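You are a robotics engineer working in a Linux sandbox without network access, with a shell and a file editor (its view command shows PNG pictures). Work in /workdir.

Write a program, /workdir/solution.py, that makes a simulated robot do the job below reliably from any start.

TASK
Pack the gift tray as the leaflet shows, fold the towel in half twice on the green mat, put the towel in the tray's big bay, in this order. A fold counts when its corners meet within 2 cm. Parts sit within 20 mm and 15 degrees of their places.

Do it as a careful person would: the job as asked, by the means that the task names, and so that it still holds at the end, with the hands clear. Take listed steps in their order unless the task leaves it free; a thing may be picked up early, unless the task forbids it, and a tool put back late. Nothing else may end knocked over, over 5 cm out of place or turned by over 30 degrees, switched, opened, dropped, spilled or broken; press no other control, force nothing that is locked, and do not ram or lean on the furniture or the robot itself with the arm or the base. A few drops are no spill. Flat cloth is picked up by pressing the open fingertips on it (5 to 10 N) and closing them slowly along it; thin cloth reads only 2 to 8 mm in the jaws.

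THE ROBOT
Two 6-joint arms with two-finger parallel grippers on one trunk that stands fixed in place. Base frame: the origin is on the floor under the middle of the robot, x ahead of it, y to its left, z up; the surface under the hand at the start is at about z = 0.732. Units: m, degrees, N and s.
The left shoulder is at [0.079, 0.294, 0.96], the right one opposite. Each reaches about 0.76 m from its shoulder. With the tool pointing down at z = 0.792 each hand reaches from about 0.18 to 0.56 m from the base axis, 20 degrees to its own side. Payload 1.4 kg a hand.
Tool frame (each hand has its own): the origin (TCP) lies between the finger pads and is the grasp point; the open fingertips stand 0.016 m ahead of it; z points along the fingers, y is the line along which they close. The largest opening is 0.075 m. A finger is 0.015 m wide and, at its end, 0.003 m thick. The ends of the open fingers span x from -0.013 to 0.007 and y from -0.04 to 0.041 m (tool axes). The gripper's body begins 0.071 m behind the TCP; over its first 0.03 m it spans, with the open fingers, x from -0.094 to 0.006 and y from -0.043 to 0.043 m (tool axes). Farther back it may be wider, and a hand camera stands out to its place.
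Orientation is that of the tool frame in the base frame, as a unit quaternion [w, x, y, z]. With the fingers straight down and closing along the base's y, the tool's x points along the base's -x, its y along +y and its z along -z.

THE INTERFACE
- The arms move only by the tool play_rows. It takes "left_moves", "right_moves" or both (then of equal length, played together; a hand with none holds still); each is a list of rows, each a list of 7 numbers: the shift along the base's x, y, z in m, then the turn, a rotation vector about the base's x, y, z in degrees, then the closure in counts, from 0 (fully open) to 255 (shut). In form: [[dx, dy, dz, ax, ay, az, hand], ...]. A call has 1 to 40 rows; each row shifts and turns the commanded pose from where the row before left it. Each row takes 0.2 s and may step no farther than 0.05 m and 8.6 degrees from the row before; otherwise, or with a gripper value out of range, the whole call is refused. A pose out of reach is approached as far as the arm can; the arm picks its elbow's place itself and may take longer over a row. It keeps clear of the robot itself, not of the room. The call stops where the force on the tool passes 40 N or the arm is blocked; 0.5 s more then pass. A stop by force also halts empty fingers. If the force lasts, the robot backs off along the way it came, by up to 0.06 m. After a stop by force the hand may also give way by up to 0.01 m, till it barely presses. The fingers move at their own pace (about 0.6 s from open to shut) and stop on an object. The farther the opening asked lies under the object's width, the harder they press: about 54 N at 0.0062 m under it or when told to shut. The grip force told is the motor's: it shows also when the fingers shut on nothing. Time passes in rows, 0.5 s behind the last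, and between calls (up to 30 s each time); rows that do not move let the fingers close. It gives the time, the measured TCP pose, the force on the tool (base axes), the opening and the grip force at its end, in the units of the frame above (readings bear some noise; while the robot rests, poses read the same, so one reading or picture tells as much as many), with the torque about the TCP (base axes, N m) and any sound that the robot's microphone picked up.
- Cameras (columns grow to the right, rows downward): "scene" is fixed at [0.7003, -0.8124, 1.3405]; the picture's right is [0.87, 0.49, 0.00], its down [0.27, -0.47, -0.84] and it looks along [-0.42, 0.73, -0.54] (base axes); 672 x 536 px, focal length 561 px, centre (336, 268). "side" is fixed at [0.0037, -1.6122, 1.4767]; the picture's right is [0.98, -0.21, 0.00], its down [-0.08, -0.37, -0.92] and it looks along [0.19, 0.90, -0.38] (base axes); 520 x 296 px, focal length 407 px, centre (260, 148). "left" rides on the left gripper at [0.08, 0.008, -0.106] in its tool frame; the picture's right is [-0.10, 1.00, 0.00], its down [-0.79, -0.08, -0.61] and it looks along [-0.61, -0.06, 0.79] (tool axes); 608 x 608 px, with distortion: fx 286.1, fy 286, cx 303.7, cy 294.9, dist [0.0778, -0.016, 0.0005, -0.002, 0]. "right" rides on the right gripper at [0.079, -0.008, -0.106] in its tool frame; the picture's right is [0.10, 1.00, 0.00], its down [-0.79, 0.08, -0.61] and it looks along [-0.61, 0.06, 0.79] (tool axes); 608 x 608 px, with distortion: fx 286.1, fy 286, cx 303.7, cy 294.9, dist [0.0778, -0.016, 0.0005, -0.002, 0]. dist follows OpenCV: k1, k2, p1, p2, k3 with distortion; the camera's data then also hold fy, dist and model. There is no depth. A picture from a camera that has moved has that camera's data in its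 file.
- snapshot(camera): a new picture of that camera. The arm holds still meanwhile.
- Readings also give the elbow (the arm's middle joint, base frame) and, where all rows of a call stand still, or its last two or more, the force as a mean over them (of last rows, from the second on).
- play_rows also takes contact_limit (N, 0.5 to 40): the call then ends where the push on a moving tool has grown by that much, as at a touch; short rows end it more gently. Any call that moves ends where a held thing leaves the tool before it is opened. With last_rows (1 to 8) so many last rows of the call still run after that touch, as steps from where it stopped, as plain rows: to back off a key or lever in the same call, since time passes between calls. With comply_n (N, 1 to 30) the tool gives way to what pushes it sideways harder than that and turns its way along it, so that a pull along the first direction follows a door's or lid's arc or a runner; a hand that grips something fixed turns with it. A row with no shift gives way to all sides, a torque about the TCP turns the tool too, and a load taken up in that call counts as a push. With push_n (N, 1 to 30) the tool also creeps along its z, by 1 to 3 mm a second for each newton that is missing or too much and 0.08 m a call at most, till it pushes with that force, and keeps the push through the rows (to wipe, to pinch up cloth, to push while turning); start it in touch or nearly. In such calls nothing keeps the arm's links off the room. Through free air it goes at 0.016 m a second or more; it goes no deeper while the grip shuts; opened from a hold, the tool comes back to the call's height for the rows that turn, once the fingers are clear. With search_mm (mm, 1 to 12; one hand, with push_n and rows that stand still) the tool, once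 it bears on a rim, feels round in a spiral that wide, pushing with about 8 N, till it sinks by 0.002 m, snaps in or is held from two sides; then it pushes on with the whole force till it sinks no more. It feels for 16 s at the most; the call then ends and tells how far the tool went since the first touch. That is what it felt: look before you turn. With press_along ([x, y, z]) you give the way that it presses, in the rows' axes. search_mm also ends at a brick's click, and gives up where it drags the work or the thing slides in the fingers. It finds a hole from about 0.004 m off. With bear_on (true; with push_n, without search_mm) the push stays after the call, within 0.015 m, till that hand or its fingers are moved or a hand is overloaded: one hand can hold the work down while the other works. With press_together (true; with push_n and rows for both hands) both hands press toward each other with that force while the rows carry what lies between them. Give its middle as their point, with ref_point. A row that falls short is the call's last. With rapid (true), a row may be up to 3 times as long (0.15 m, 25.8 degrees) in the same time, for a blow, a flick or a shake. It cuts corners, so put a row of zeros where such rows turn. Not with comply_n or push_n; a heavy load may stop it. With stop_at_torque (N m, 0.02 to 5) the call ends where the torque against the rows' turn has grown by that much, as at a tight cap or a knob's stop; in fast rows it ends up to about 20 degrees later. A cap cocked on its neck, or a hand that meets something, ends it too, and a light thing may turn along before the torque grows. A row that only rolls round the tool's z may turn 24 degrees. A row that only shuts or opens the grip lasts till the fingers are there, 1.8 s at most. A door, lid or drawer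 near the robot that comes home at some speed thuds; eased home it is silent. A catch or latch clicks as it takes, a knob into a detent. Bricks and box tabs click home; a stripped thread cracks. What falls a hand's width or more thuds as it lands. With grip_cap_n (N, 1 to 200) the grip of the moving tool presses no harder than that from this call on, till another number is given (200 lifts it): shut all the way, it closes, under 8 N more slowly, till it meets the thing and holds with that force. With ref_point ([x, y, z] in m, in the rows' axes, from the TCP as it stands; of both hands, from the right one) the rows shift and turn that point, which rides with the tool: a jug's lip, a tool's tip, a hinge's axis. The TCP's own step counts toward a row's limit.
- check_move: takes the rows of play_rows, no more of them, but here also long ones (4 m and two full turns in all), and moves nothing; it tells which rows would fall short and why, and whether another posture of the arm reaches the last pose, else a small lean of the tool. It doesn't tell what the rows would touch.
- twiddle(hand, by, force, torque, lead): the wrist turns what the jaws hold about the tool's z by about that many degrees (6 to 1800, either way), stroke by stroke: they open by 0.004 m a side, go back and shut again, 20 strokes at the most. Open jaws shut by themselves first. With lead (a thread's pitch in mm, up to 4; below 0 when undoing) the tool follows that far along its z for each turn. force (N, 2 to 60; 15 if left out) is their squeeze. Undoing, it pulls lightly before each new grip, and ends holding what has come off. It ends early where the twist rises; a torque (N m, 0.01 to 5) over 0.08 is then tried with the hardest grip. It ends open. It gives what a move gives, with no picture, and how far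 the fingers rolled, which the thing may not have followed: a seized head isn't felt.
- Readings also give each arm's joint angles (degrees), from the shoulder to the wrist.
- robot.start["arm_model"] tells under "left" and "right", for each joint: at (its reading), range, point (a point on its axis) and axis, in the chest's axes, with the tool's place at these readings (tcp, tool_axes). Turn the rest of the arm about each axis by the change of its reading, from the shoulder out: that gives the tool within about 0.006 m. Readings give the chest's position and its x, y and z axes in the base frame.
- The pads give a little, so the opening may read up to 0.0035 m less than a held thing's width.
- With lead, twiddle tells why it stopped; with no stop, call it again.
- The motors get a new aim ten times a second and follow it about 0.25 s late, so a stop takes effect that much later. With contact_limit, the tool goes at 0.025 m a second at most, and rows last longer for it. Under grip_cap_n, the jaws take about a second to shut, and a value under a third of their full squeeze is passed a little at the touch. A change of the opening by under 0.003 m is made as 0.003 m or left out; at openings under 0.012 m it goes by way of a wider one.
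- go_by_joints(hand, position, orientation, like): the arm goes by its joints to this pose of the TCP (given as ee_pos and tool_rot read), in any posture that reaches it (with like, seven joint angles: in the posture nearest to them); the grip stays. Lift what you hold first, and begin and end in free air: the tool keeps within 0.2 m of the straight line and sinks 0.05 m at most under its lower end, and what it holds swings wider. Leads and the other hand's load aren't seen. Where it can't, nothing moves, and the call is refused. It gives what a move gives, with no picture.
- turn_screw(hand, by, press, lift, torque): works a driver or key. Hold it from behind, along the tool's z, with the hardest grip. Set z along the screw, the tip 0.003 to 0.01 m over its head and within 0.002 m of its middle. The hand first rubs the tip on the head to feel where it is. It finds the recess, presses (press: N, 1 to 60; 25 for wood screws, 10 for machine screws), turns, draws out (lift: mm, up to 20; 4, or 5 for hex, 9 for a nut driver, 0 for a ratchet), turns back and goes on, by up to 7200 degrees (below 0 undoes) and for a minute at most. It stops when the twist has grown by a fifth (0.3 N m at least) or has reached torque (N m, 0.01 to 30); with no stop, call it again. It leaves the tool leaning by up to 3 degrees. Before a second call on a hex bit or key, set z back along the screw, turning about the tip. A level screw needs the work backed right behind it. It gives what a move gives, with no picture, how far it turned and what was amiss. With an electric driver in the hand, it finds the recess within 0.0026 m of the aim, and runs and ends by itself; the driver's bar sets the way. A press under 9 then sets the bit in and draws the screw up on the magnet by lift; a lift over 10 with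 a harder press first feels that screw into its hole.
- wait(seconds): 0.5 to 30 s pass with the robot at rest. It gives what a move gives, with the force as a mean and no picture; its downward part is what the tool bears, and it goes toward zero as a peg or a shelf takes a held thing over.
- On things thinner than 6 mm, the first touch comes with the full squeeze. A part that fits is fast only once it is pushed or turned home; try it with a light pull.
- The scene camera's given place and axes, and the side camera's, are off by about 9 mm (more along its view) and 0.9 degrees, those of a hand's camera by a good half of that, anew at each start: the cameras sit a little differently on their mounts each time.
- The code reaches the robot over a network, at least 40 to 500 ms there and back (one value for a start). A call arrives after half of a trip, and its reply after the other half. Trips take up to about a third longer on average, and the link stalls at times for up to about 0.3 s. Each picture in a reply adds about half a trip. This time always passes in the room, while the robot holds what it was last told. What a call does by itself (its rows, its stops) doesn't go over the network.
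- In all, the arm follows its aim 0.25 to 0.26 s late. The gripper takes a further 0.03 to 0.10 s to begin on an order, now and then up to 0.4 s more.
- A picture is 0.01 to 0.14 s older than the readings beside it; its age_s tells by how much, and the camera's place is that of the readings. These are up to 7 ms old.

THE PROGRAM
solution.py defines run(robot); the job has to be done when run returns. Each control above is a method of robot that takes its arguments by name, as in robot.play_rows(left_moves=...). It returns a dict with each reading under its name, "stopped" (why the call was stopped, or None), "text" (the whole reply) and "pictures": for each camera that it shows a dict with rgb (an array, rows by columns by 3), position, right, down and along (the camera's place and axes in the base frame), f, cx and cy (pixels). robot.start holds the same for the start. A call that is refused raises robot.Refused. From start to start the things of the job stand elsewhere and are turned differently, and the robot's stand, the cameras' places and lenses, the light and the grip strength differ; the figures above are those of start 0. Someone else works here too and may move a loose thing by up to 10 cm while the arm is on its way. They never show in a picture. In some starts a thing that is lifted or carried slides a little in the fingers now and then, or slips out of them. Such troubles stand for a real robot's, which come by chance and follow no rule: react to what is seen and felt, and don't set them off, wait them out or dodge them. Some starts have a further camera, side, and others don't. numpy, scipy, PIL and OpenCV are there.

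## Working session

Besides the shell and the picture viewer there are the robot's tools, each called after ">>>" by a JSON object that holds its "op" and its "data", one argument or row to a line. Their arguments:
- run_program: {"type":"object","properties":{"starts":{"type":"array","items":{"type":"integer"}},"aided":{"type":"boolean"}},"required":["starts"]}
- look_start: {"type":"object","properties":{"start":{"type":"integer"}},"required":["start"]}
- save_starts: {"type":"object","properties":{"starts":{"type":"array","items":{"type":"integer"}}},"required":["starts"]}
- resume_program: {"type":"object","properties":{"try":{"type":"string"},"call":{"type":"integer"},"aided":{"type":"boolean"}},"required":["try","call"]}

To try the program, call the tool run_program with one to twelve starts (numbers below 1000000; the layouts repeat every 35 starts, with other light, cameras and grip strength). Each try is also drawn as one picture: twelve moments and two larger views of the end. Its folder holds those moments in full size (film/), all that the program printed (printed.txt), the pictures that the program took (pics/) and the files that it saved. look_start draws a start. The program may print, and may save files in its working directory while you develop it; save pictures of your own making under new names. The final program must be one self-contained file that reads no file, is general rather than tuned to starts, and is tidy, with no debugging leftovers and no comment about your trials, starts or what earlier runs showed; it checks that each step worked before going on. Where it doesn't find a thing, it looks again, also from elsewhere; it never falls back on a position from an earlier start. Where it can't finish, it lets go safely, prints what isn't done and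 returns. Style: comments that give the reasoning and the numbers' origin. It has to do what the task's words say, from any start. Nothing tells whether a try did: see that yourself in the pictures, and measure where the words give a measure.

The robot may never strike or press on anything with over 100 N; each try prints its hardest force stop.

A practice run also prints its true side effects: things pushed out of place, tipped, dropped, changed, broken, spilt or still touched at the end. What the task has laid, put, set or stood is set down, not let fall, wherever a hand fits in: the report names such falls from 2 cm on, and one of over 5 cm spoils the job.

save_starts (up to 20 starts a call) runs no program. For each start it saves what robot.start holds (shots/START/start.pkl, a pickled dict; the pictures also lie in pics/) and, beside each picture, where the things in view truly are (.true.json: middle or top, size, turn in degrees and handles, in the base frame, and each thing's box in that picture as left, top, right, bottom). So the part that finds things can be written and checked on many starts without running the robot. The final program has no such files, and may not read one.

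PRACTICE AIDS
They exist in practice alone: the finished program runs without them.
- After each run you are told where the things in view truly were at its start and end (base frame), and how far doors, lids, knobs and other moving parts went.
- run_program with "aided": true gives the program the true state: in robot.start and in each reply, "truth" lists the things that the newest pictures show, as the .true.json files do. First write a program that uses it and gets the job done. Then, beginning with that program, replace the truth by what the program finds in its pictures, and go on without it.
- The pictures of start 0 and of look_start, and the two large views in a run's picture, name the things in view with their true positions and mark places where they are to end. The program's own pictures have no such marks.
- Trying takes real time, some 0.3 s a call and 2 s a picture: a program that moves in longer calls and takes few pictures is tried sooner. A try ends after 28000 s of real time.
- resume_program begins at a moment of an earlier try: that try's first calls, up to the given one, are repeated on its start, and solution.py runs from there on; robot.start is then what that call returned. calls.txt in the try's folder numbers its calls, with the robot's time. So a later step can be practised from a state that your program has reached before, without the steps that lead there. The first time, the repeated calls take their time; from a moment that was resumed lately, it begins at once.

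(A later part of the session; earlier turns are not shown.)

```bash
cd /workdir; cat src/i_plan.py src/l_job.py
```

```text
# ---------------------------------------------------------------------------------------------
# Planning how a part is moved
# ---------------------------------------------------------------------------------------------

HOVER = 0.060            # above the grip: the fingers are clear and the camera has the part in view
RELEASE_SPARE = 0.004    # the jaws open this much wider than the part to let it go
# How much wider than the part the jaws open to take it, the margin kept to its neighbours, and
# what settling for less costs.
APPROACHES = ((0.020, 0.006, 0.0), (0.014, 0.003, 1.5), (0.009, 0.002, 4.0), (0.006, 0.0, 7.0))
# What slips out should not fall far, but what slides 2 cm down in the jaws must still clear the towel.
CARRY_LIFTS = (0.038, 0.048, 0.075, 0.095, 0.12)
RELAY_COST = 3.0
TUG = 0.045              # how far a part is drawn along where no grip is in reach

Plan = collections.namedtuple("Plan", "cost hand grip opening goal")


class Planner:
    """The ways in which the arms can move one part, with everything else as it lies now."""

    def __init__(self, scene, part):
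        self.scene, self.arms, self.part = scene, scene.arms, part
        self.space = scene.space(without=part)

    def places(self):
        """The poses in the tray that look as the leaflet shows the part, with their costs.

        A part gives way to its neighbours by a few mm. Where the hand does not fit in, a small one
        may also be let go of askew or a few mm up.
        """
        part, leeway = self.part, [(0, y, 0, 0, 0.3 * abs(y)) for y in (0, -3, 3, -6)]
        if len(part.turns) == 2:
            leeway += [(x, 0, z, yaw, 3 + 0.5 * (z + abs(yaw)) - 0.2 * x)
                       for x, z, yaw in itertools.product((0, -3), (0, 3, 7), (0, -5, 5))]
        frames, costs = [], []
        for x, y, z, yaw, cost in leeway:
            frames += [self.arms.calibration.tray @ flat_pose(*part.aim + (x * 1e-3, y * 1e-3), z * 1e-3, turn + yaw)
                       for turn in part.turns]
            tight = sum(self.space.headroom(carry(frames[-1], part.surface), margin) < -0.002
                        for margin in (0.0, 0.002, 0.004))
            costs += [cost + 1.5 * tight] * len(part.turns)
        return np.array(frames), np.array(costs) - min(costs)

    def relays(self, attitudes=(np.eye(3),)):
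        """Free poses on the towel where one hand can leave the part for the other, with their costs."""
        part, mat = self.part, self.arms.calibration.mat
        frames, costs = [], []
        for attitude, x, y, yaw in itertools.product(attitudes, np.arange(-0.09, 0.1, 0.03),
                                                     np.arange(-0.15, 0.16, 0.05), range(0, 360, 20)):
            frame = pose((x, y, 0), rot_z(yaw) @ attitude)
            if (np.abs(carry(frame, part.surface)[:, :2]) < TOWEL_HALF - 0.012).all():
                frame = self.scene.rested(part, mat @ frame)
                if self.space.headroom(carry(frame, part.surface), 0.015) > -0.001:
                    frames.append(frame)
                    costs.append(5 * math.hypot(x, y))
        return np.reshape(frames, (-1, 4, 4)), np.array(costs)

    def strain(self, hand, frames, grips, room=2.0):
        """For each frame and grip, how awkward the arm's posture is; infinite if out of reach."""
        tools = frames[:, None] @ grips
        joints = self.arms.calibration.rough_joints(hand, tools)
        rooms = joint_room(joints)
        tilt = np.degrees(np.arcsin(np.clip(-tools[..., 2, 0], -1, 1)))
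        cost = (((tilt - 18) / 20) ** 2 + (joints[..., 5] / 70) ** 2 + (tools[..., 2, 1] / 0.15) ** 2
                + 20 / np.maximum(rooms, 1))
        return np.where((rooms > room) & (tools[..., 2, 2] < -0.4), cost, np.inf)

    def fits(self, hand, tool, opening, margin=0.0):
        """Whether the arm can come down to this pose, the jaws this far open."""
        joints = self.arms.calibration.joints_for(hand, tool)
        return (opening <= OPEN and joint_room(joints) > 1
                and self.arms.headroom(hand, joints, self.space, margin, opening) > 0.001
                and self.arms.above(hand, tool, HOVER) is not None)

    def approach(self, hand, grip):
        """The opening with which this grip can be taken, and its cost; None if it cannot."""
        width = self.part.width(grip)
        for spare, margin, cost in APPROACHES if width < OPEN else ():
            opening = min(width + spare, OPEN)
            if self.fits(hand, self.part.pose @ self.part.grips[grip], opening, margin):
                return opening, cost + max(0.0, width - 0.061) * 500
        return None

    def carry_path(self, hand, start, goal, load, width):
        """The lowest free way from above one tool pose to above another, as joint angles."""
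        base = ARM_BASE[hand] * (1, 1, 0)
        bearings = [math.degrees(math.atan2(tool[1, 3] - base[1], tool[0, 3] - base[0]))
                    for tool in (start, goal)]
        # The arm swings, and seen from it the tool goes in a line, bowed in or out if need be.
        # Swinging first takes the hand away from the wall; swinging last, from the leaflet.
        orders = (((0, 1), (0, 1)), ((0, 0.7), (0.35, 1)), ((0.35, 1), (0, 0.7)))
        for lift in CARRY_LIFTS:
            ends = [self.arms.above(hand, tool, lift) for tool in (start, goal)]
            if ends[0] is None or ends[1] is None:
                break
            ends = [inverse(pose(base, rot_z(bearing))) @ tool for bearing, tool in zip(bearings, ends)]
            count = 6 + int(abs(bearings[1] - bearings[0]) / 2 + len(pose_line(*ends)) / 2)
            for bow, (swing, line) in itertools.product((0.0, -0.06, 0.06), orders):
                tools = [pose(base, rot_z(np.interp(share, swing, bearings)))
                         @ shifted(blend(*ends, np.interp(share, line, (0, 1))),
                                   (bow * math.sin(math.pi * share), 0, 0))
                         for share in np.linspace(0, 1, count)]
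                if (joint_room(self.arms.calibration.rough_joints(hand, np.array(tools))) > 0).all():
                    path = self.arms.reach(hand, tools, room=-1.0)
                    if path is not None and self.arms.is_free(hand, path, self.space, width, load):
                        return path
        return None

    def way(self, hand, start, hold, width, goals, costs):
        """With the part in this hold, the cheapest goal that works out: its index and the path."""
        load = carry(inverse(hold), self.part.surface)
        rows = (row for row in np.argsort(costs)[:20]
                if costs[row] < np.inf and self.fits(hand, goals[row] @ hold, width + RELEASE_SPARE))
        for row in itertools.islice(rows, 2):
            path = self.carry_path(hand, start, goals[row] @ hold, load, width)
            if path is not None:
                return row, path
        return None

    def plan(self, hand, goals, goal_costs):
        """The cheapest way for one hand to move the part to one of the goals; None if none."""
        part = self.part
        picks = self.strain(hand, part.pose[None], part.grips)[0] + part.grip_costs
        grips = np.flatnonzero(picks < picks.min() + 25)
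        if not len(grips) or not len(goals):
            return None
        costs = picks[grips] + self.strain(hand, goals, part.grips[part.holds[grips]]) + goal_costs[:, None]
        best, tries = Plan(np.inf, hand, None, None, None), 0
        for column in np.argsort(costs.min(0)):
            grip, hold = grips[column], part.holds[grips[column]]
            if costs[:, column].min() >= best.cost or tries > 40:
                break
            approach = self.approach(hand, grip)
            if approach:
                totals = costs[:, column] + approach[1]
                tries += totals.min() < best.cost
                way = self.way(hand, part.pose @ part.grips[grip], part.grips[hold], part.width(hold),
                               goals, np.where(totals < best.cost, totals, np.inf))
                if way:
                    best = Plan(totals[way[0]], hand, grip, approach[0], goals[way[0]])
        return best if best.cost < np.inf else None

    def plan_either(self, goals, costs):
        return min(filter(None, (self.plan(hand, goals, costs) for hand in HANDS)), default=None)

    def good_relays(self):
        """The relays, each with what it would cost the right hand to go on from there into the tray."""
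        part, (places, place_costs) = self.part, self.places()
        square = np.flatnonzero(part.grip_costs < 4)
        endings = self.strain("right", places, part.grips[square]) + part.grip_costs[square] + place_costs[:, None]
        grips = {}
        for row, column in zip(*np.unravel_index(np.argsort(endings, axis=None), endings.shape)):
            if len(grips) == 24 or endings[row, column] > min(grips.values(), default=50) + 3:
                break
            grip = square[column]
            if self.fits("right", places[row] @ part.grips[grip], part.width(grip) + RELEASE_SPARE):
                grips.setdefault(grip, endings[row, column])
        relays, costs = self.relays()
        onward = self.strain("right", relays, part.grips[list(grips)]) + list(grips.values())
        return relays, costs + RELAY_COST + onward.min(1, initial=60)

    def next_move(self):
        """Straight into the tray if the right hand can do that well, else by way of the towel."""
        direct = self.plan("right", *self.places())
        relays, costs = self.good_relays()
        useful = costs < min(direct.cost if direct else np.inf, costs.min(initial=60) + 6)
        plan = min(filter(None, (direct, self.plan_either(relays[useful], costs[useful]))), default=None)
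        plan = plan or self.plan_either(relays, costs)
        if not plan and self.part.pose[2, 2] < -0.5:       # upside down, it is first laid on its side
            plan = self.plan_either(*self.relays(self.part.topples[:-1]))
        return plan

    def tugs(self):
        """The shifts along the table after which the part could be taken, best first."""
        part, here, plans = self.part, self.part.pose, []
        front = min(carry(inverse(self.arms.calibration.mat) @ here, part.surface)[:, 0].min(), -MAT_HALF[0])
        for shift in (TUG * rot_z(angle)[:, 0] for angle in range(0, 360, 30)):
            swept = carry(here, part.surface) + np.array([shift / 2, shift])[:, None]
            if (self.space.headroom(swept, 0.002) > -0.003
                    and carry(inverse(self.arms.calibration.mat), swept)[..., 0].min() >= front):
                part.pose = shifted(here, shift)
                plan = self.plan_either(*self.relays([here[:3, :3]]))
                plans += [(plan.cost, plan.hand, shift)] if plan else []
        part.pose = here
        return [plan[1:] for plan in sorted(plans, key=lambda plan: plan[0])]

    def touches(self, space, shift):
        """Where shut fingertips can move the part that way, with costs: on foam, or else behind it."""
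        part, forward = self.part, unit(shift)
        ahead, aside = np.mgrid[-12:7, -4:5].reshape(2, -1) * part.radius / 8
        spots = carry(part.pose, part.middle) + ahead[:, None] * forward + aside[:, None] * np.cross(UP, forward)
        ground = self.space.heights[FINE_GRID.index(spots)]
        around = space.heights[FINE_GRID.index(spots[:, None] + LINK_BALL / 7)] - ground[:, None]    # 6 mm all round
        if part.soft:
            usable = (np.ptp(around, axis=1) < 0.004) & (around.min(1) > 0.015) & (around.max(1) < 0.036)
            spots[:, 2] = ground + around.max(1)
            aside = np.abs(aside) + np.abs(ahead - part.radius / 4)       # drawn from behind, it would turn
        else:
            usable = (around.max(1) < 0.002) & (space.heights[FINE_GRID.index(spots + 0.015 * forward)] > ground + 0.008)
            spots[:, 2] = ground + 0.008
        return spots[usable], np.abs(aside[usable]) / part.radius * 10

    def tug(self):
        """A hand, its pose with the shut fingertips at the part, and a shift; None if there is none."""
        space, dent = self.scene.space(), 0.005 if self.part.soft else -0.002
        grips = np.array([tip_pose(np.zeros(3), *angles) for angles in itertools.product(
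            range(0, 360, 15), range(-10, 51, 10), range(-60, 61, 10))])
        for hand, shift in self.tugs():
            spots, costs = self.touches(space, shift)
            costs = costs[:, None] + self.strain(hand, np.reshape([pose(s) for s in spots], (-1, 4, 4)), grips) / 10
            for row, column in zip(*np.unravel_index(np.argsort(costs, axis=None)[:1500], costs.shape)):
                tool = shifted(grips[column], spots[row])
                if (costs[row, column] < np.inf and space.headroom(carry(tool, hand_points(0.0)), 0.0) > -dent
                        and all(self.fits(hand, end, 0.0, 0.003) for end in (tool, shifted(tool, shift)))):
                    return hand, tool, shift if self.part.soft else shift + 0.01 * unit(shift)
        return None


# ---------------------------------------------------------------------------------------------
# The job
# ---------------------------------------------------------------------------------------------

def check_tray(scene):
    """Look over the packed parts, since one may have pushed another, and set right what is amiss."""
    for _ in range(3):
        view = scene.look_at(carry(scene.arms.calibration.tray, (0.02, -0.09, 0)), 0.28, steep=True)
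        if view is None or all(scene.recheck(part, view) and scene.is_packed(part) for part in scene.parts):
            return
        for part in scene.parts:
            pack(scene, part)


def withdraw(scene):
    """Set down what a hand still holds, and take both hands well clear."""
    arms, space = scene.arms, scene.space()
    for hand in HANDS:
        with contextlib.suppress(Trouble, arms.robot.Refused):
            if arms.squeeze[hand] > 5:
                arms.rise(hand, 0.015 - space.headroom(carry(arms.tool(hand), hand_points(OPEN)), 0.0), pace=0.2)
                arms.grip([hand], OPEN, rows=4)
            if arms.tool(hand)[2, 3] < SAFE_Z - 0.01:
                arms.rise(hand, SAFE_Z - arms.tool(hand)[2, 3])
            arms.travel(hand, PARKED[hand], space)


def run(robot):
    scene = Scene(Arms(robot))
    towel = Towel(scene)
    steps = [("finding the things", scene.explore)]
    steps += [(f"packing the {part.name}", functools.partial(pack, scene, part)) for part in scene.parts]
    steps += [("checking the tray", functools.partial(check_tray, scene)), ("the first fold", towel.fold_first),
              ("the second fold", towel.fold_second), ("putting the towel in the big bay", towel.stow)]
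    try:
        while steps:
            steps[0][1]()
            steps.pop(0)
    except (Trouble, robot.Refused) as trouble:
        print(f"Stopped because {trouble}. Not done: {', '.join(name for name, _ in steps)}.")
    finally:
        withdraw(scene)
```

```bash
cd /workdir; cat src/h_scene.py
```

```text
# ---------------------------------------------------------------------------------------------
# Keeping track of the parts
# ---------------------------------------------------------------------------------------------

Match = collections.namedtuple("Match", "score pose quality seen")
# How far (m, degrees) a part may plausibly be from where it is expected, along and about x, y, z.
STANDING = (0.02, 0.02, 0, 0, 0, 20)
LEANING = (0.02, 0.02, 0.01, 15, 15, 20)
IN_JAWS = (0.008, 0.001, 0.008, 1.5, 8, 1.5)      # in tool axes: it slides and turns between the pads
GOOD_MATCH = 0.2         # mean evidence under a silhouette: about 0.3 to 1 on the part, under 0 beside it
SAFE_Z = 0.835           # with the TCP this high, the fingertips clear the tallest part
SIGHT_LINE = rot_y(-15)[:, 2]       # in tool axes: from the camera, well clear of the fingertips


class Scene:
    """Where things are, and how to look at them."""

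    def __init__(self, arms):
        self.arms = arms
        self.parts = make_parts()
        self.surroundings, self.stripes = [], []

    def fixtures(self):
        calibration = self.arms.calibration
        solids = [carry(calibration.tray, corners) for corners in TRAY_SOLIDS]
        solids.append(carry(calibration.mat, box_corners((*-MAT_HALF, -0.002), (*MAT_HALF, 0))))
        solids.append(carry(calibration.mat, box_corners((*-TOWEL_HALF, 0), (*TOWEL_HALF, TOWEL_Z - MAT_Z))))
        return solids

    def others(self, part):
        return [other for other in self.parts if other is not part and other.pose is not None]

    def space(self, without=None):
        parts = [corners for part in self.others(without) for corners in part.solids()]
        return Space(self.fixtures() + parts + self.surroundings + ROBOT_SOLIDS)

    def backdrop(self, without=None):
        """What the cameras see around a part, from back to front."""
        calibration = self.arms.calibration
        solids = [Solid(carry(calibration.mat, TABLE_CLOUD), "table")]
        solids += [Solid(carry(calibration.mat, MAT_CLOUD), "mat", "cloth")]
        solids += [Solid(points, "mat", "cloth", "stripe") for points in self.stripes]
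        solids += [Solid(carry(calibration.tray, cloud), "wood") for cloud in TRAY_CLOUDS]
        solids += [Solid(corners) for corners in self.surroundings[::2]]     # leaflet, neighbours: any colour
        for part in self.others(without):
            solids += [Solid(corners, colour) for corners, (colour, _) in zip(part.solids(), part.pieces)]
        return solids

    def in_tray(self, frame):
        return (np.abs(carry(inverse(self.arms.calibration.tray), frame[:3, 3])[:2]) < TRAY_HALF).all()

    def is_packed(self, part):
        """Within 13 mm and 10 degrees of its place: the task's 20 and 15, less the eyes' error."""
        place = self.arms.calibration.tray @ flat_pose(*part.place, 0, part.turns[0])
        return (part.pose is not None and part.is_near(place, 0.013, 10)
                and abs(part.pose[2, 3] - TRAY_FLOOR_Z) < 0.006)

    def rested(self, part, frame):
        """This pose, lowered or raised till the part stands on what is under its middle."""
        on_mat = np.abs(carry(inverse(self.arms.calibration.mat) @ frame, part.middle)[:2])
        ground = (TRAY_FLOOR_Z if self.in_tray(frame) else TOWEL_Z if (on_mat < TOWEL_HALF).all()
                  else MAT_Z if (on_mat < MAT_HALF).all() else TABLE_Z)
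        return shifted(frame, (ground - carry(frame, part.corners)[:, 2].min()) * UP)

    # ---- Taking pictures

    def go(self, hand, joints, opening=OPEN):
        """Take one hand to these joint angles, the other having got out of its way."""
        space = self.space()
        for other in HANDS:
            if other != hand:
                self.arms.travel(other, PARKED[other], space)
        self.arms.travel(hand, joints, space, opening)

    def look(self, hand):
        """A picture. It refines the calibration and shows whether the tray has been moved."""
        calibration, view = self.arms.calibration, self.arms.picture(hand)
        if tray_misfit(view, calibration.place(Calibration.TRAY)) > 0.15:
            self.follow_tray(view)
        calibration.refine([view], (3, 2, 1, 1))
        return view

    def follow_tray(self, view):
        """Find the tray anew, if this view leaves no doubt where it is; what is in it goes along."""
        calibration = self.arms.calibration
        before, packed = calibration.tray, [part for part in self.others(None) if self.in_tray(part.pose)]
        trial = copy.deepcopy(calibration)
        trial.reset(Calibration.TRAY, rough_tray([view]), np.diag([20, 20, 4]) ** 2)
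        trial.refine([view], COARSE_TO_FINE)
        if tray_misfit(view, trial.place(Calibration.TRAY)) < 0.05 and gap(before, trial.tray)[0] < 0.12:
            calibration.state, calibration.covariance = trial.state, trial.covariance
            for part in packed:
                part.pose = calibration.tray @ inverse(before) @ part.pose

    def look_at(self, target, distance=0.24, unlike=None, steep=False):
        """A picture of a point from well above it; if asked, from straight above or unlike a given view."""
        arms, space, options = self.arms, self.space(), []
        for hand, heading, tilt, extra in itertools.product(HANDS, range(0, 360, 20), (-15, 0, 15, 30), (0, 0.08)):
            axes = tool_axes(heading, tilt)
            ray = axes @ SIGHT_LINE
            tool = pose(target - (distance + extra) * ray - axes @ nominal_mount(hand)[:3, 3], axes)
            joints = arms.calibration.rough_joints(hand, tool)
            if joint_room(joints) > 4 and tool[2, 3] > SAFE_Z:
                cost = 20 / joint_room(joints) + (joints[5] / 70) ** 2 + ((tilt - 5) / 25) ** 2
                cost += np.abs(joints - arms.joints[hand]).max() / 100 + 40 * extra
                cost += 10 * steep * np.linalg.norm(ray[:2])
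                if unlike is not None:
                    cost -= 8 * min(np.linalg.norm(ray - unit(target - unlike.camera[:3, 3])), 0.8)
                options.append((cost, hand, joints, target - np.linspace(0.1, distance)[:, None] * ray))
        for _, hand, joints, sight in sorted(options, key=lambda option: option[0]):
            if (space.headroom(sight, 0.0) > 0 and arms.headroom(hand, joints, space, 0.015, OPEN) > 0.015
                    and arms.route(hand, joints, space, OPEN) is not None):
                self.go(hand, joints)
                return self.look(hand)
        return None

    # ---- Finding parts in them

    def match(self, part, frame, views, solids, spreads=STANDING, axes=np.eye(3)):
        """The pose near this one that fits the views best, and how well it does."""
        for _ in range(3):
            screens = [facing_screen(view, part, frame, solids) for view in views]
            before, (frame, score) = frame, polish(part, frame, screens, axes, spreads)
            if gap(before, frame)[0] < 0.008:
                break
        areas = np.array([screen.areas(part, frame) for screen in screens]) + 1e-9
        return Match(score, frame, score / areas[:, 0].sum(), (areas[:, 0] / areas[:, 1]).max())

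    def in_jaws(self, part, held, squeeze, view):
        """Match a held part, expected at `held` in the tool frame and squeezed to this share."""
        squeezed, solids = view.tool @ np.diag([1, squeeze, 1, 1]) @ held, self.backdrop(part)
        matches = [self.match(part, shifted(squeezed, -sunk * UP), [view], solids, IN_JAWS, view.tool[:3, :3])
                   for sunk in (0.0, 0.016)]
        # Having slid far down is the less likely, so it has to fit better by a tenth.
        match = matches[int(matches[1].score > 1.1 * abs(matches[0].score))]
        return match._replace(pose=inverse(view.tool) @ match.pose @ np.linalg.inv(squeezed) @ view.tool @ held)

    def match_anyhow(self, part, views, spot, solids, attitudes):
        """The best match near a spot, with the part turned in any way about the vertical."""
        matches = []
        for attitude, first in itertools.product(attitudes, (0, 180)):      # heel and toe look much alike
            turns = [rot_z(first + yaw) @ attitude for yaw in range(0, 180, 10)]
            frames = [self.rested(part, pose(spot - turn @ part.middle, turn)) for turn in turns]
            best = sweep(part, views, frames, solids)
            matches.append(self.match(part, self.rested(part, best), views, solids))
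        # Fallen over is the less likely, so it has to fit better by a twentieth.
        return max(matches, key=lambda match: match.score * (1.05 if match.pose[2, 2] > 0.9 else 1))

    def find(self, part, views, around, reach, attitudes=(np.eye(3),)):
        """The best match within reach of a point; None if there is no good one."""
        solids, matches = self.backdrop(part), []
        middle = np.r_[around[:2], TABLE_Z + part.middle[2]]
        for spot in likely_spots(part, views, middle, reach, solids)[:3]:
            near = [view for view in sorted(views, key=lambda view: -view.shows(spot))[:4] if view.shows(spot)]
            if near:
                matches.append(self.match_anyhow(part, near, spot, solids, attitudes))
        matches = [match for match in matches if match.quality > GOOD_MATCH and match.seen > 0.4]
        return max(matches, key=lambda match: match.quality, default=None)

    def examine(self, part, spot, view):
        """Add a view of a spot from another side; tells whether the part is there, however it lies."""
        views = [view, self.look_at(spot, unlike=view) or view]
        flat = self.find(part, views, spot, 0.04, [np.eye(3)] + part.topples)
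        if flat:
            part.pose = self.flat_or_leaning(part, flat, views)
        return bool(flat)

    def flat_or_leaning(self, part, flat, views):
        """Two views tell whether a part that matches lying flat does so, or leans on something."""
        leaning = self.match(part, flat.pose, views, self.backdrop(part), LEANING)
        raised = carry(leaning.pose, part.middle)[2] - carry(flat.pose, part.middle)[2]
        return leaning.pose if raised > 0.004 and leaning.score > 1.03 * flat.score else flat.pose

    def inspect(self, part, view):
        """Add a view from another side to see how a part has come to rest."""
        views = [view, self.look_at(carry(part.pose, part.middle), unlike=view) or view]
        part.pose = self.flat_or_leaning(part, self.match(part, part.pose, views, self.backdrop(part)), views)

    def search(self, part):
        """Look for a part in more and more places, beginning where it was last."""
        calibration = self.arms.calibration
        for hand in HANDS:      # nothing low may move while it is not known where the part is
            if self.arms.tool(hand)[2, 3] < SAFE_Z - 0.01:
                self.arms.rise(hand, SAFE_Z - self.arms.tool(hand)[2, 3])
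        spots = [carry(calibration.mat, (x, y, 0.015))
                 for y in (0.41, 0.27, 0.08, -0.12, -0.33, -0.52) for x in (-0.08, 0.08, 0.24 if y > 0.2 else 0)]
        if part.hint is not None:
            spots.sort(key=lambda spot: np.linalg.norm(spot - part.hint))
            spots.insert(0, np.r_[part.hint[:2], spots[0][2]])
        for spot in spots:
            view = self.look_at(spot, 0.28)
            match = view and self.find(part, [view], spot, 0.16, [np.eye(3)] + part.topples)
            spot = match and carry(match.pose, part.middle)
            if match and self.examine(part, spot, view if view.shows(spot) > 3.5 else self.look_at(spot) or view):
                if part.hint is not None and np.linalg.norm(carry(part.pose, part.middle) - part.hint) < 0.01:
                    part.false_alarms += 1
                return
        raise Trouble(f"the {part.name} was not found")

    def recheck(self, part, view):
        """Update a part from a close view. Tells whether it and its neighbours are still there."""
        match = self.match(part, part.pose, [view], self.backdrop(part))
        if match.quality < GOOD_MATCH or gap(part.pose, match.pose)[0] > 0.015:
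            part.lose()
            return False
        part.pose = match.pose
        for other in self.others(part):
            middle = carry(other.pose, other.middle)
            if other.false_alarms < 2 and view.shows(middle) > 3 and gap(other.pose, part.pose)[0] < 0.2:
                match = self.match(other, other.pose, [view], self.backdrop(other))
                if match.seen > 0.6 and (match.quality < GOOD_MATCH or gap(other.pose, match.pose)[0] > 0.015):
                    other.lose()
                    return False
        return True

    def tell_slides_apart(self, views):
        """Read LEFT and RIGHT on the heels, from nearer if need be, and name the slides by that."""
        slides, lead = self.parts[:2], 0.0
        for attempt in range(3):
            for slide, sign in zip(slides, (1, -1)):
                heel = carry(slide.pose, WORD_MIDDLE)
                if attempt:
                    views = [self.look_at(heel, 0.2, views[-1] if attempt > 1 else None) or views[-1]]
                # A word that is there correlates by 0.45 to 0.9, anything else by 0.33 at most.
                scores = [read_heel(view, slide.pose) for view in views if view.shows(heel)]
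                lead += sum(sign * (left - right) for left, right in scores if max(left, right) > 0.45)
            if abs(lead) > 0.4:
                break
        if abs(lead) < 0.2:
            raise Trouble("the left slide cannot be told from the right one")
        if lead < 0:
            slides[0].pose, slides[1].pose = slides[1].pose, slides[0].pose

    def explore(self):
        """Calibrate, and find everything. The parts are expected to the left of the mat."""
        views = survey(self.arms)
        calibration = self.arms.calibration
        self.surroundings = find_surroundings(views, calibration)
        self.stripes = find_stripes(views, calibration)
        for part in sorted(self.parts, key=lambda part: -part.radius):      # large ones hide small ones
            match = self.find(part, views, carry(calibration.mat, (0.08, 0.28, 0)), 0.28)
            if match and match.quality > 0.55:
                part.pose = match.pose
            else:
                part.hint = match and carry(match.pose, part.middle)
                self.search(part)
        self.tell_slides_apart(views)
```

```bash
cd /workdir; cat src/k_towel.py
```

```text
# ---------------------------------------------------------------------------------------------
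# The towel
# ---------------------------------------------------------------------------------------------

LAYER, LOOSE_LAYER = 0.0033, 0.006       # one layer of the towel, pressed and lying loose
OUTSIDE = 0.008          # the outer fingertip lands on the mat this far beyond the edge it pinches
PRESS = {"push_n": 7, "press_along": [0, 0, -1]}      # in the middle of the range that picks up flat cloth
# By the number of layers: how far from the corner the edge is pinched, the opening it takes to
# gather all the layers, the least that the jaws read when they hold them, and how far beyond the
# fingertips the edge comes to lie when they let go.
Bite = collections.namedtuple("Bite", "inset opening least flap")
BITES = {1: Bite(0.030, 0.032, 0.0015, 0.007), 2: Bite(0.040, 0.046, 0.0052, 0.024), 4: Bite(0.050, 0.074, 0.0098, 0.060)}
# The towel's edges, by the way they face in its own axes. Two of them add up to a corner.
FAR, NEAR, LEFT, RIGHT = np.array([(1, 0), (-1, 0), (0, 1), (0, -1)])
CORNERS = list(itertools.product((-1, 1), repeat=2))
HOP_STEPS = 24
BAY_MIDDLE, BAY_HALF = np.array([0.0, 0.090]), np.array([0.130, 0.090])      # the big bay, in the tray's axes


def patch(origin, first, second, cells, spacing):
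    """Points on a grid that reaches so many cells to both sides of its origin, along two directions."""
    u, v = np.mgrid[-cells[0]:cells[0] + 1, -cells[1]:cells[1] + 1] * spacing
    return origin + u[..., None] * first + v[..., None] * second


def fingertips(tool):
    return carry(tool, (0, 0, FINGERTIP_Z))


def steepest_first(views, point):
    """The views that look down on a point within 45 degrees of the vertical."""
    slopes = [(-unit(point - view.camera[:3, 3])[2], view) for view in views]
    return [view for slope, view in sorted(slopes, key=lambda pair: -pair[0]) if slope > 0.7]


def hop(start, end, height):
    """Tool poses that take a pinched edge over: low, so that the layer below is not dragged along."""
    length = np.linalg.norm((end - start)[:2, 3])
    return [shifted(blend(start, end, share), min(height, 1.2 * share * length, 0.9 * (1 - share) * length) * UP)
            for share in np.linspace(0, 1, HOP_STEPS + 1)[1:]]


class Towel:
    """The towel on the mat: a rectangle with its x away from the robot, of one or more layers."""

    def __init__(self, scene):
        self.scene, self.arms = scene, scene.arms
        self.layers, self.half = 1, TOWEL_HALF
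        self.frame, self.space, self.views, self.corners = None, None, [], {}

    def direction(self, facing):
        return self.frame[:3, :2] @ facing

    def corner(self, outward, along):
        return self.corners[tuple(outward + along)]

    # ---- Seeing it

    def covers(self, view, points):
        """1 at points of the mat that a view shows under the towel, -1 at bare ones, 0 at hidden ones.

        Glare on the table is as white as the stripes, so off the mat only blue counts.
        """
        on_mat = (np.abs(carry(inverse(self.arms.calibration.mat), points)[..., :2]) < MAT_HALF - 0.002).all(-1)
        cloth, blue = (np.float32(view.clear * (2.0 * mask - 1)) for mask in (~(view.green | view.table | view.wood), view.blue))
        # A point is under the towel only if the towel is seen above it at all heights of the pile.
        levels = [view.project(points + height * UP) for height in (0.001, self.layers * LOOSE_LAYER - 0.001)]
        return np.min([np.where(on_mat, sample(cloth, pixels), sample(blue, pixels)) for pixels in levels], axis=0)

    def find_corner(self, views, guess, which):
        """The corner within 4 cm of a guess; None if no view shows one.

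        A square of cloth with a bare border on two sides scores 1, a straight edge only 0.75.
        """
        points = patch(guess, *(self.frame[:3, :2] * which).T, (54, 54), 0.001)
        u, v = np.mgrid[-14:15, -14:15]
        inside, border = np.maximum(u, v) < 0, (np.maximum(u, v) > 0) & (np.maximum(u, v) < 7)
        for view in steepest_first(views, guess):
            covered = self.covers(view, points)
            scores = sum(cv2.filter2D(np.float32(sign * covered > 0.5), -1, part / part.sum() / 2)
                         for sign, part in ((1, inside), (-1, border)))[14:-14, 14:-14]
            if scores.max() > 0.86:
                return points[14:-14, 14:-14][scores > scores.max() - 0.005].mean(0)
        return None

    def find_edge(self, views, point, outward):
        """Where the towel ends on a line through a point, within 2 cm of it; None if no view shows it."""
        points = patch(point, self.direction(outward), np.cross(UP, self.direction(outward)), (48, 24), 0.0005)
        for view in steepest_first(views, point):
            covered = self.covers(view, points).mean(1)
            k = covered.cumsum().argmax()
            if 8 <= k < len(covered) - 9 and covered[k - 8:k].mean() > 0.3 and covered[k + 1:k + 9].mean() < -0.3:
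                return points[k:k + 2].mean((0, 1))
        return None

    def measure(self):
        """Look at the towel from above, find its rectangle, and then each of the corners."""
        self.space, self.views = self.scene.space(), []

        def look_at(spot, distance):
            self.views += filter(None, [self.scene.look_at(spot, distance, steep=True)])

        for side in (LEFT, RIGHT):
            look_at(carry(self.frame, np.r_[0.6 * side * self.half, 0]), 0.28)
        points = np.dstack([TABLE_GRID.points, np.full(TABLE_GRID.shape, MAT_Z)])
        covered = sum((self.covers(view, points) for view in self.views), np.zeros(TABLE_GRID.shape))
        covered[(np.abs(TABLE_GRID.local(self.arms.calibration.mat)) > MAT_HALF + 0.005).any(-1)] = -0.5
        x, y, yaw = find_rectangle(covered, self.half, yaw_of(self.frame) + np.arange(-30, 31, 2))
        self.frame = flat_pose(x, y, MAT_Z, yaw)
        beyond = (np.abs(TABLE_GRID.local(self.frame)) - self.half).max(-1)
        if max(np.sum(covered[beyond < -0.012] < -0.5), np.sum(covered[beyond > 0.02] > 0.5)) > 0.03 * np.sum(beyond < 0):
            raise Trouble("the towel does not lie on the mat as it should")
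        for which in CORNERS:
            guess = carry(self.frame, np.r_[which * self.half, 0])
            if self.find_corner(self.views, guess, which) is None:
                look_at(guess, 0.2)
            self.corners[which] = guess
            self.update_corner(self.views, which)

    def edge_point(self, outward, along):
        """The point of the edge that faces `outward` that is a bite's inset from the edge `along`."""
        point = self.corner(outward, along) - BITES[self.layers].inset * self.direction(along)
        found = self.find_edge(self.views, point, outward)
        return point if found is None else found

    def update_corner(self, views, which):
        found = self.find_corner(views, self.corners[tuple(which)], which)
        if found is not None:
            self.corners[tuple(which)] = found

    # ---- Holding it

    def usable(self, hand, tool, opening):
        """Whether the arm can come down to this pose at the cloth."""
        path = self.arms.reach(hand, [shifted(tool, height * UP) for height in (0.0, 0.008, 0.05)], room=3.0)
        return path is not None and all(self.arms.headroom(hand, joints, self.space, margin, width) > 0 for joints, margin, width
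                                        in zip(path[1:], (0.004, TRAVEL_MARGIN), (opening, OPEN)))

    def pinch_pose(self, hand, outward, along, skews):
        """The pose in which a hand pinches an edge, facing along it, and its skew.

        The hand is banked so that one fingertip is on the mat and the other on the cloth. It is
        tilted, and turned outwards by a skew, as far as the arm needs to reach.
        """
        opening, side = BITES[self.layers].opening, outward[1] * along[0] - outward[0] * along[1]
        point = self.edge_point(outward, along) + (0.001 + self.layers * LAYER / 2) * UP
        bank = math.degrees(math.asin(self.layers * LAYER / opening))
        for skew, tilt in sorted(itertools.product(skews, range(-24, 45, 4)), key=lambda a: a[0] + 1.2 * abs(a[1] - 8)):
            closing = rot_z(-side * skew) @ self.direction(outward)
            tool = tip_pose(point + (OUTSIDE - opening / 2) * closing,
                            math.degrees(math.atan2(closing[1], closing[0])) + 90 * side, tilt, side * bank)
            if self.usable(hand, tool, opening):
                return tool, skew
        raise Trouble(f"the {hand} hand cannot reach the towel's edge")

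    def pinch(self, outward, corners, tools):
        """Gather an edge between the fingertips and lift it a little.

        Returns how far from its corner each hand holds it; None if one holds nothing.
        """
        arms, bite, hands = self.arms, BITES[self.layers], list(tools)
        for hand in HANDS:
            if hand != hands[0]:
                arms.travel(hand, PARKED[hand], self.space)
        for hand, along in corners.items():
            arms.travel(hand, arms.reach(hand, [shifted(tools[hand], 0.05 * UP)])[0], self.space)
            planned, view = self.edge_point(outward, along), self.scene.look(hand)
            seen = self.find_edge([view], planned, outward)
            if seen is not None and np.linalg.norm(seen - planned) > 0.012:
                return None
        arms.grip(hands, bite.opening, rows=2)
        for height in (0.008, 0.008, 0.0):
            arms.move({hand: [shifted(tool, height * UP)] for hand, tool in tools.items()}, pace=0.3)
        arms.grip(hands, bite.opening, rows=5, **PRESS)
        insets = {hand: (self.corner(outward, along) - fingertips(arms.tool(hand))) @ self.direction(along)
                  for hand, along in corners.items()}
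        # The press stays while the jaws shut, unless a stop ends it. They shut by 4 mm a row, but
        # under 12 mm by 6: there, the gripper may leave a small step out.
        for press in ({}, PRESS):
            steps = np.r_[np.arange(max(arms.opening[hand] for hand in hands) - 0.004, 0.011, -0.004), 0.006, 0, 0]
            if not arms.send({hand: [np.eye(4)] * (len(steps) + 1) for hand in hands}, dict.fromkeys(hands, steps), **press):
                break
        for _ in range(2):      # the first stroke may do no more than take back the press
            arms.move({hand: [shifted(arms.tool(hand), (tools[hand][2, 3] + 0.02 - arms.tool(hand)[2, 3]) * UP)]
                       for hand in hands}, pace=0.3)
        if self.holds(hands):
            return insets
        self.let_go(tools)
        return None

    def holds(self, hands):
        return all(self.arms.opening[hand] > BITES[self.layers].least and self.arms.squeeze[hand] > 5 for hand in hands)

    def let_go(self, tools):
        """Lay the pinched cloth down at these poses, open the jaws slowly and rise from it."""
        arms = self.arms
        for _ in range(2):
            arms.move({hand: [tool] for hand, tool in tools.items()}, pace=0.3)
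        arms.grip(list(tools), min(BITES[self.layers].opening + 0.012, OPEN), rows=4)
        for hand in tools:
            arms.rise(hand, 0.07, pace=0.4)

    def left_behind(self, view, outward, along):
        """Whether a view shows cloth still lying at a corner that should have been lifted."""
        inward = -self.direction(outward), -self.direction(along)
        return self.covers(view, patch(self.corner(outward, along) + 0.012 * sum(inward), *inward, (8, 8), 0.001)).mean() > 0.6

    # ---- Folding it

    def landing_point(self, outward, along, inset):
        """Where the fingertips have to go for the corner they hold to meet the opposite one."""
        offset = self.direction(BITES[self.layers].flap * outward - inset * along)
        return self.corner(-outward, along) + offset + (0.007 + self.layers * LAYER) * UP

    def landing_pose(self, hand, outward, along, start, skew, height):
        """The pose in which a hand lays the edge it has pinched on the opposite one.

        Turned over, the cloth has its skew mirrored. The hand leans so that the edge falls outwards.
        """
        side, across = outward[1] * along[0] - outward[0] * along[1], self.direction(outward)
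        point = self.landing_point(outward, along, BITES[self.layers].inset)
        heading = math.degrees(math.atan2(across[1], across[0]))
        options = itertools.product(range(-10, 50, 5), range(-40, 25, 5), range(-24, 45, 4))
        for turn, bank, tilt in sorted(options, key=lambda a: 1.5 * abs(a[0] - skew) + abs(a[1] - 15) + abs(a[2] - 8)):
            tool = tip_pose(point, heading + side * (90 + turn), tilt, -side * bank)
            if self.usable(hand, tool, 0.03) and self.arms.reach(hand, hop(start, tool, height), -1.0) is not None:
                return tool
        raise Trouble(f"the {hand} hand cannot lay the towel's edge down")

    def try_to_fold(self, outward, corners, skews, height, bias):
        """One attempt at a fold. If the cloth is not held, it is laid back; tells whether it is over."""
        arms, starts, ends = self.arms, {}, {}
        for hand, along in corners.items():
            starts[hand], skew = self.pinch_pose(hand, outward, along, skews)
            ends[hand] = self.landing_pose(hand, outward, along, starts[hand], skew, height)
        insets = self.pinch(outward, corners, starts)
        if insets is None:
            return False
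        paths = {hand: hop(arms.tool(hand), ends[hand], height) for hand in corners}
        last = round(0.075 / self.half[abs(outward[1])] / 2 * HOP_STEPS)      # the steps of the last 75 mm
        arms.move({hand: path[:-last] for hand, path in paths.items()}, pace=0.4)
        # The lower layer slides on the mat as it is pinched and lifted, so see where it is now.
        shifts, lost = {}, not self.holds(corners)
        for hand, along in corners.items():
            view = self.scene.look(hand)
            self.update_corner([view], along - outward)
            lost |= self.left_behind(view, outward, along)
            landing = self.landing_point(outward, along, insets[hand]) + self.direction(bias[hand])
            shifts[hand] = (landing - fingertips(ends[hand])) * (1, 1, 0)
        if lost:
            arms.move({hand: hop(arms.tool(hand), starts[hand], 0.02) for hand in corners}, pace=0.4)
            self.let_go(starts)
            return False
        for hand, shift in shifts.items():
            paths[hand] = [shifted(tool, share * shift) for tool, share in zip(paths[hand][-last:], np.linspace(0.4, 1, last))]
        arms.move(paths, pace=0.3)
        self.let_go({hand: path[-1] for hand, path in paths.items()})
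        return True

    def fold(self, outward, corners, skews, height, bias):
        """Take the edge that faces `outward` over to the opposite one; each hand holds one corner."""
        for _ in range(4):
            if self.try_to_fold(outward, corners, skews, height, bias):
                break
            self.measure()
        else:
            raise Trouble("the towel could not be held")
        self.frame = shifted(self.frame, -self.direction(outward * self.half / 2))
        self.layers, self.half = 2 * self.layers, self.half * (1 - np.abs(outward) / 2)
        self.measure()

    def fold_first(self):
        """The far edge onto the near one, with both hands.

        The hands part by 6 mm to take up slack. The upper layer is laid a little to the right, as
        the second fold will push its left edge out by 16 mm on the inside of the bend.
        """
        self.frame = self.arms.calibration.mat
        self.measure()
        self.fold(FAR, {"right": RIGHT, "left": LEFT}, range(0, 50, 5), 0.055,
                  {"right": 0.012 * RIGHT + 0.002 * NEAR, "left": 0.006 * RIGHT})

    def fold_second(self):
        """The left end onto the right one, held near its loose corners."""
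        self.fold(LEFT, {"left": NEAR}, [0], 0.08, {"left": 0.001 * RIGHT})

    # ---- Putting it in the tray

    def hanging_pose(self, point, heading, lean=0):
        """The pose in which the right hand holds the towel at this point, as near to this lean as it can."""
        options = itertools.product(range(-20, 50, 5), range(-45, 46, 5))
        for tilt, bank in sorted(options, key=lambda a: abs(a[0] - 5) + abs(a[1] - lean)):
            tool = tip_pose(point, heading, tilt, bank)
            joints = self.arms.reach("right", [tool], room=4.0)
            if joints is not None and self.arms.headroom("right", joints[0], self.space, 0.004, 0.012) > 0:
                return tool
        raise Trouble("the right hand cannot carry the towel to the tray")

    def try_to_lift(self):
        """Pinch the end with the four corners and peel it up; tells whether the towel hangs from the hand."""
        arms, tools = self.arms, {"right": self.pinch_pose("right", RIGHT, NEAR, [0])[0]}
        spot = self.edge_point(RIGHT, NEAR) + self.direction(0.09 * LEFT)
        peeled, hanging = (self.hanging_pose(spot + height * UP, yaw_of(self.frame)) for height in (0.075, 0.205))
        if self.pinch(RIGHT, {"right": NEAR}, tools) is None:
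            return False
        arms.move({"right": [peeled]}, pace=0.4)
        if self.left_behind(self.scene.look("right"), RIGHT, NEAR) or not self.holds(["right"]):
            self.let_go(tools)
            return False
        arms.move({"right": [hanging]}, pace=0.5)
        return True

    def stow(self):
        """Lay the hanging towel along the big bay, its crease first, so that the corners stay together."""
        arms, tray, bite = self.arms, self.arms.calibration.tray, BITES[self.layers]
        # The towel hangs with its middle under the jaws, and ends with its middle in that of the bay.
        x, y = self.half[1] - bite.flap - 0.003, BAY_MIDDLE[1] - self.half[0] + bite.inset
        way = [(x - 0.125, BAY_MIDDLE[1], 0.2, 0), (x - 0.125, BAY_MIDDLE[1], 0.145, 0), (x, y, 0.028, 12)]
        over, touching, laid = (self.hanging_pose(carry(tray, point), yaw_of(tray) + 90, lean) for *point, lean in way)
        for _ in range(4):
            if self.try_to_lift():
                break
            self.measure()
        else:
            raise Trouble("the folded towel could not be held")
        arms.follow({"right": joint_line(arms.joints["right"], arms.reach("right", [over])[0])}, pace=0.5)
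        arms.move({"right": pose_line(over, touching, laid)[1:]}, pace=0.3)
        self.let_go({"right": laid})
        self.check_stowed()

    def check_stowed(self):
        """The folded towel has to hide its own area of the bay's floor, and nothing of the rim."""
        tray = self.arms.calibration.tray
        view = self.scene.look_at(carry(tray, np.r_[BAY_MIDDLE, 0]), 0.28, steep=True) or self.scene.look("right")
        cells = patch(np.r_[BAY_MIDDLE, TRAY_TOP_Z - TRAY_FLOOR_Z], *np.eye(3)[:2], (53, 37), 0.0025)
        beyond = (np.abs(cells[..., :2] - BAY_MIDDLE) - BAY_HALF).max(-1)
        on_rim, inside = (sample(np.float32(view.blue), view.project(carry(tray, cells - drop * UP))) for drop in (0, 0.008))
        share = inside[beyond < 0].mean() * BAY_HALF.prod() / self.half.prod()
        if on_rim[beyond > 0].mean() > 0.1 or not 0.6 < share < 1.15:      # a sixth of the towel is white
            raise Trouble("the towel does not lie folded in the big bay")
```

```bash
cd /workdir; cat dev/spy.py dev/e15.py dev/ev.py dev/sub.py dev/build.py; cat dev/lg.py; ls runs | tail -20
```

```text
# ---- logs what the program believes against the truth (if aided)
def part_truth(tap,arms,part,like=None):
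    n=NAMES[['left slide','right slide','soap','brush','bottle'].index(part.name)]; t=tap.T.get(n)
    if t is None or 'green mat' not in tap.T: return None,{}
    F=gauge(arms,tap.T)@flat_pose(*t['centre'][:2],t['foot_top_z'][0],t['yaw']+(90 if 'slide' in n else 0))
    if like is not None:
        F=min((F@flat_pose(0,0,0,u-part.turns[0]) for u in (part.turns if len(part.turns)<4 else range(360))),key=lambda f:gap(f,like)[1])
    return F,t
def show(F): return 'None' if F is None else '(%.0f,%.0f,%.0f|%.0f t%.0f)'%(*F[:3,3]*1e3,yaw_of(F),np.degrees(np.arccos(np.clip(F[2,2],-1,1))))
def perr(sc,part,P):
    if P is None: return 'LOST'
    F,t=part_truth(sc.arms.robot,sc.arms,part,P)
    if F is None: return show(P)
    e=(carry(P,part.middle)-carry(gauge(sc.arms,sc.arms.robot.T),t['centre']))*1e3
    return '%s err %s yaw %.0f truetilt %d'%(show(P),e.round().astype(int),yaw_of(inverse(F)@P),t['tilt'])
def spy(cls,name,after):
    f=getattr(cls,name)
    def g(self,*a,**k):
        t=time.process_time(); r=f(self,*a,**k); after(self,a,r,time.process_time()-t); return r
    setattr(cls,name,g)
def _mark(sc,part,kind,prior):
    sc.arms.robot.log[-1].update(part=part.name,kind=kind,prior=prior,state=sc.arms.calibration.state.copy())
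_last={}
spy(Scene,'match',lambda s,a,r,t:_last.__setitem__(a[0].name,r))
spy(Scene,'look',lambda s,a,r,t:s.arms.robot.log[-1].update(camera=r.camera,tool=r.tool,state=s.arms.calibration.state.copy(),poses={p.name:p.pose for p in s.parts}))
spy(Scene,'recheck',lambda s,a,r,t:(_mark(s,a[0],'rest',a[0].pose),out('RECHECK',a[0].name,r,perr(s,a[0],a[0].pose),'q%.2f s%.2f'%_last[a[0].name][2:],[(p.name,'q%.2f s%.2f'%_last[p.name][2:]) for p in s.parts if p.pose is None] or '')))
spy(Scene,'search',lambda s,a,r,t:out('SEARCHED',a[0].name,perr(s,a[0],a[0].pose),'%.0fs'%t))
spy(Scene,'examine',lambda s,a,r,t:out('EXAMINED',a[0].name,r,a[1].round(3)))
spy(Scene,"inspect",lambda s,a,r,t:out("INSPECTED",a[0].name,perr(s,a[0],a[0].pose),s.is_packed(a[0])))
spy(Scene,"follow_tray",lambda s,a,r,t:out("!TRAY",show(s.arms.calibration.tray)))
spy(Planner,"tug",lambda s,a,r,t:out("TUG",s.part.name,r and (r[0],r[2])))
spy(Scene,'explore',lambda s,a,r,t:[out('FOUND',p.name,perr(s,p,p.pose)) for p in s.parts]+[out('explore %.0fs'%t)])
def _slid(m,a,r,t):
    P=m.arms.tool(m.hand)@m.held; _mark(m.scene,m.part,'held',P); q=_last[m.part.name]
    out('SLID' if r else 'INHAND',m.part.name,perr(m.scene,m.part,P),'q%.2f s%.2f'%q[2:],'w',m.arms.opening[m.hand])
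spy(Move,'has_slid',_slid)
for _n in ('approach','close','carry','lower','deliver'): spy(Move,_n,lambda m,a,r,t,_n=_n:r or out('FAILED',_n,m.part.name))
spy(Part,'lose',lambda p,a,r,t:out('LOSE',p.name,p.hint.round(3)))
def _plan(P,a,pl,t):
    part=P.part
    if not pl: return out('PLAN NONE',part.name)
    g=part.grips[pl.grip]; T=part.pose@g
    out('PLAN',part.name,pl.hand,'c%.1f'%pl.cost,'tilt%d'%np.degrees(np.arcsin(-T[2,0])),'pin',((g[:3,3]+g[:3,:3]@PINCH)*1e3).round(),'hd%d'%np.degrees(np.arctan2(-g[0,1],g[1,1])),'w%d o%d'%(part.width(pl.grip)*1e3,pl.opening*1e3),'goal',show(pl.goal),'%.1fs'%t)
spy(Planner,'next_move',_plan)
def report(tap,sc):
    tap.snapshot('scene')
    for p in sc.parts:
        F,t=part_truth(tap,sc.arms,p)
        if F is not None: F=inverse(sc.arms.calibration.tray)@F; print(p.name,((F[:2,3]-p.place)*1e3).round(),round(yaw_of(F)),end='; ')
# the whole job, with logs
import resource
SC=[]
spy(Scene,'__init__',lambda s,a,r,t:SC.append(s))
def rss(): return resource.getrusage(resource.RUSAGE_SELF).ru_maxrss//1024
spy(Scene,'explore',lambda s,a,r,t:(checkpoint(s.arms.robot,s),out('RSS',rss())))
_pack=pack
def pack(sc,p): _pack(sc,p); checkpoint(sc.arms.robot,sc)
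def _f1(T,a,r,t): L=tcorners(T.arms.robot,T.arms); out('F1',(L[1]-L[0])[:2].round(),(L[2]-L[3])[:2].round()); checkpoint(T.arms.robot,T)
def _f2(T,a,r,t): L=tcorners(T.arms.robot,T.arms); out('F2',(L[1:]-L[0])[:,:2].round().astype(int).tolist(),flat_spread(L)); checkpoint(T.arms.robot,T)
def _st(T,a,r,t): L=tcorners(T.arms.robot,T.arms); out('FS',(L[1:]-L[0])[:,:2].round().astype(int).tolist(),flat_spread(L))
spy(Towel,'fold_first',_f1); spy(Towel,'fold_second',_f2); spy(Towel,'stow',_st)
def experiment(tap,arms):
    try: real_run(tap)
    except Exception: out(traceback.format_exc()); print(traceback.format_exc()[-300:])
    out('RSS',rss()); tap.snapshot('scene'); sc=SC[0]; txt=[]
    for p in sc.parts:
        F,t=part_truth(tap,sc.arms,p)
        if F is not None: F=inverse(sc.arms.calibration.tray)@F; txt+=[p.name,((F[:2,3]-p.place)*1e3).round(),round(yaw_of(F))]
    out('PARTS',*txt); return sc.arms
import sys,re,glob
for f in sorted(glob.glob(f'/workdir/runs/{sys.argv[1]}_*/out.txt')):
    print(f.split('/')[-2]); n=''
    for l in open(f):
        if l[0]=='#': n=l.split()[0]
        m=re.search(r'err \[(.*?)\] yaw (\S+) truetilt (\d+)',l)
        bad=m and (max(abs(float(x)) for x in m[1].split())>5 or abs(float(m[2]))>5 or int(m[3])>5)
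        if bad or 'stopped' in l or 'held thing' in l or l.startswith(('SEARCH','TROUBLE','Trace','SLID','FAILED','LOSE','PLAN NONE','EXAMINED','TUG','!')) or ' False ' in l: print('  ',n,l.strip()[:170] if l[0]!='#' else l.strip()[-110:])
    print('   last',n)
def sub(f,*pairs):
    f='/workdir/'+f; s=open(f).read()
    for a,b in zip(pairs[::2],pairs[1::2]):
        assert s.count(a)==1,(f,a,s.count(a)); s=s.replace(a,b)
    open(f,'w').write(s)
import glob,sys
def source(upto='z'):
    return ''.join(open(f).read() for f in sorted(glob.glob('/workdir/src/[a-z]_*.py')) if f.split('/')[-1][0]<=upto)
def load(upto='z'):
    import types; m=types.ModuleType('sol'); sys.modules['sol']=m; open('/workdir/dev/_sol.py','w').write(source(upto)); exec(compile(source(upto),'/workdir/dev/_sol.py','exec'),m.__dict__); return m
if __name__=='__main__':
    s=source()
    for f in sys.argv[1:]: s+='\n'+open('/workdir/dev/'+f).read()
    open('/workdir/solution.py','w').write(s)
from ld import *
import io
def ckpt(run,n=None):
    import glob,sol
    fs=sorted(glob.glob(f'/workdir/runs/{run}/ck_*.pkl'),key=lambda f:int(f.split('_')[-1][:-4])); f=fs[0] if n is None else f'/workdir/runs/{run}/ck_{n}.pkl'
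    class U(pickle.Unpickler):
        def persistent_load(s,p): return None if p=='tap' else getattr(sol,p[4:])
    return U(open(f,'rb')).load()[0]
class Log:
    def __init__(s,run):
        s.d=pickle.load(open(f'/workdir/runs/{run}/log.pkl','rb')); s.L=s.d['log']; s.sc=ckpt(run); s.arms=s.sc.arms; s.parts={p.name:p for p in s.sc.parts}
        s.byn={e['n']:k for k,e in enumerate(s.L)}
    def view(s,n):
        e=s.e=s.L[s.byn[n]]
        if 'state' in e: s.arms.calibration.state=e['state'].copy()
        v=s.arms.prepare(View(e['pic'],e['cam'],e['joints'],e['slack'],e['opening']))
        if 'camera' in e:
            v.camera,v.tool=e['camera'],e['tool']
            for p in s.sc.parts: p.pose=e['poses'][p.name]
        m=s.d['T'].get('green mat'); s.G=s.arms.calibration.mat@inverse(flat_pose(*m['top'][:2],MAT_Z,wrap(m['yaw']+90,180))) if m else None
        return v
    def truth(s,name):
        n=NAMES[list(s.parts).index(name)]; t=next((t for t in s.e['truth'] if t['name']==n),None)
        return None if t is None else s.G@flat_pose(*t['centre'][:2],t['foot_top_z'][0],t['yaw']+(90 if 'slide' in n else 0))
030_start1
030_start11
030_start12
030_start18
030_start19
030_start2
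030_start26
030_start3
030_start5
030_start6
030_start7
031_start10
031_start14
031_start15
031_start16
031_start17
031_start19
031_start20
031_start21
031_start23
```

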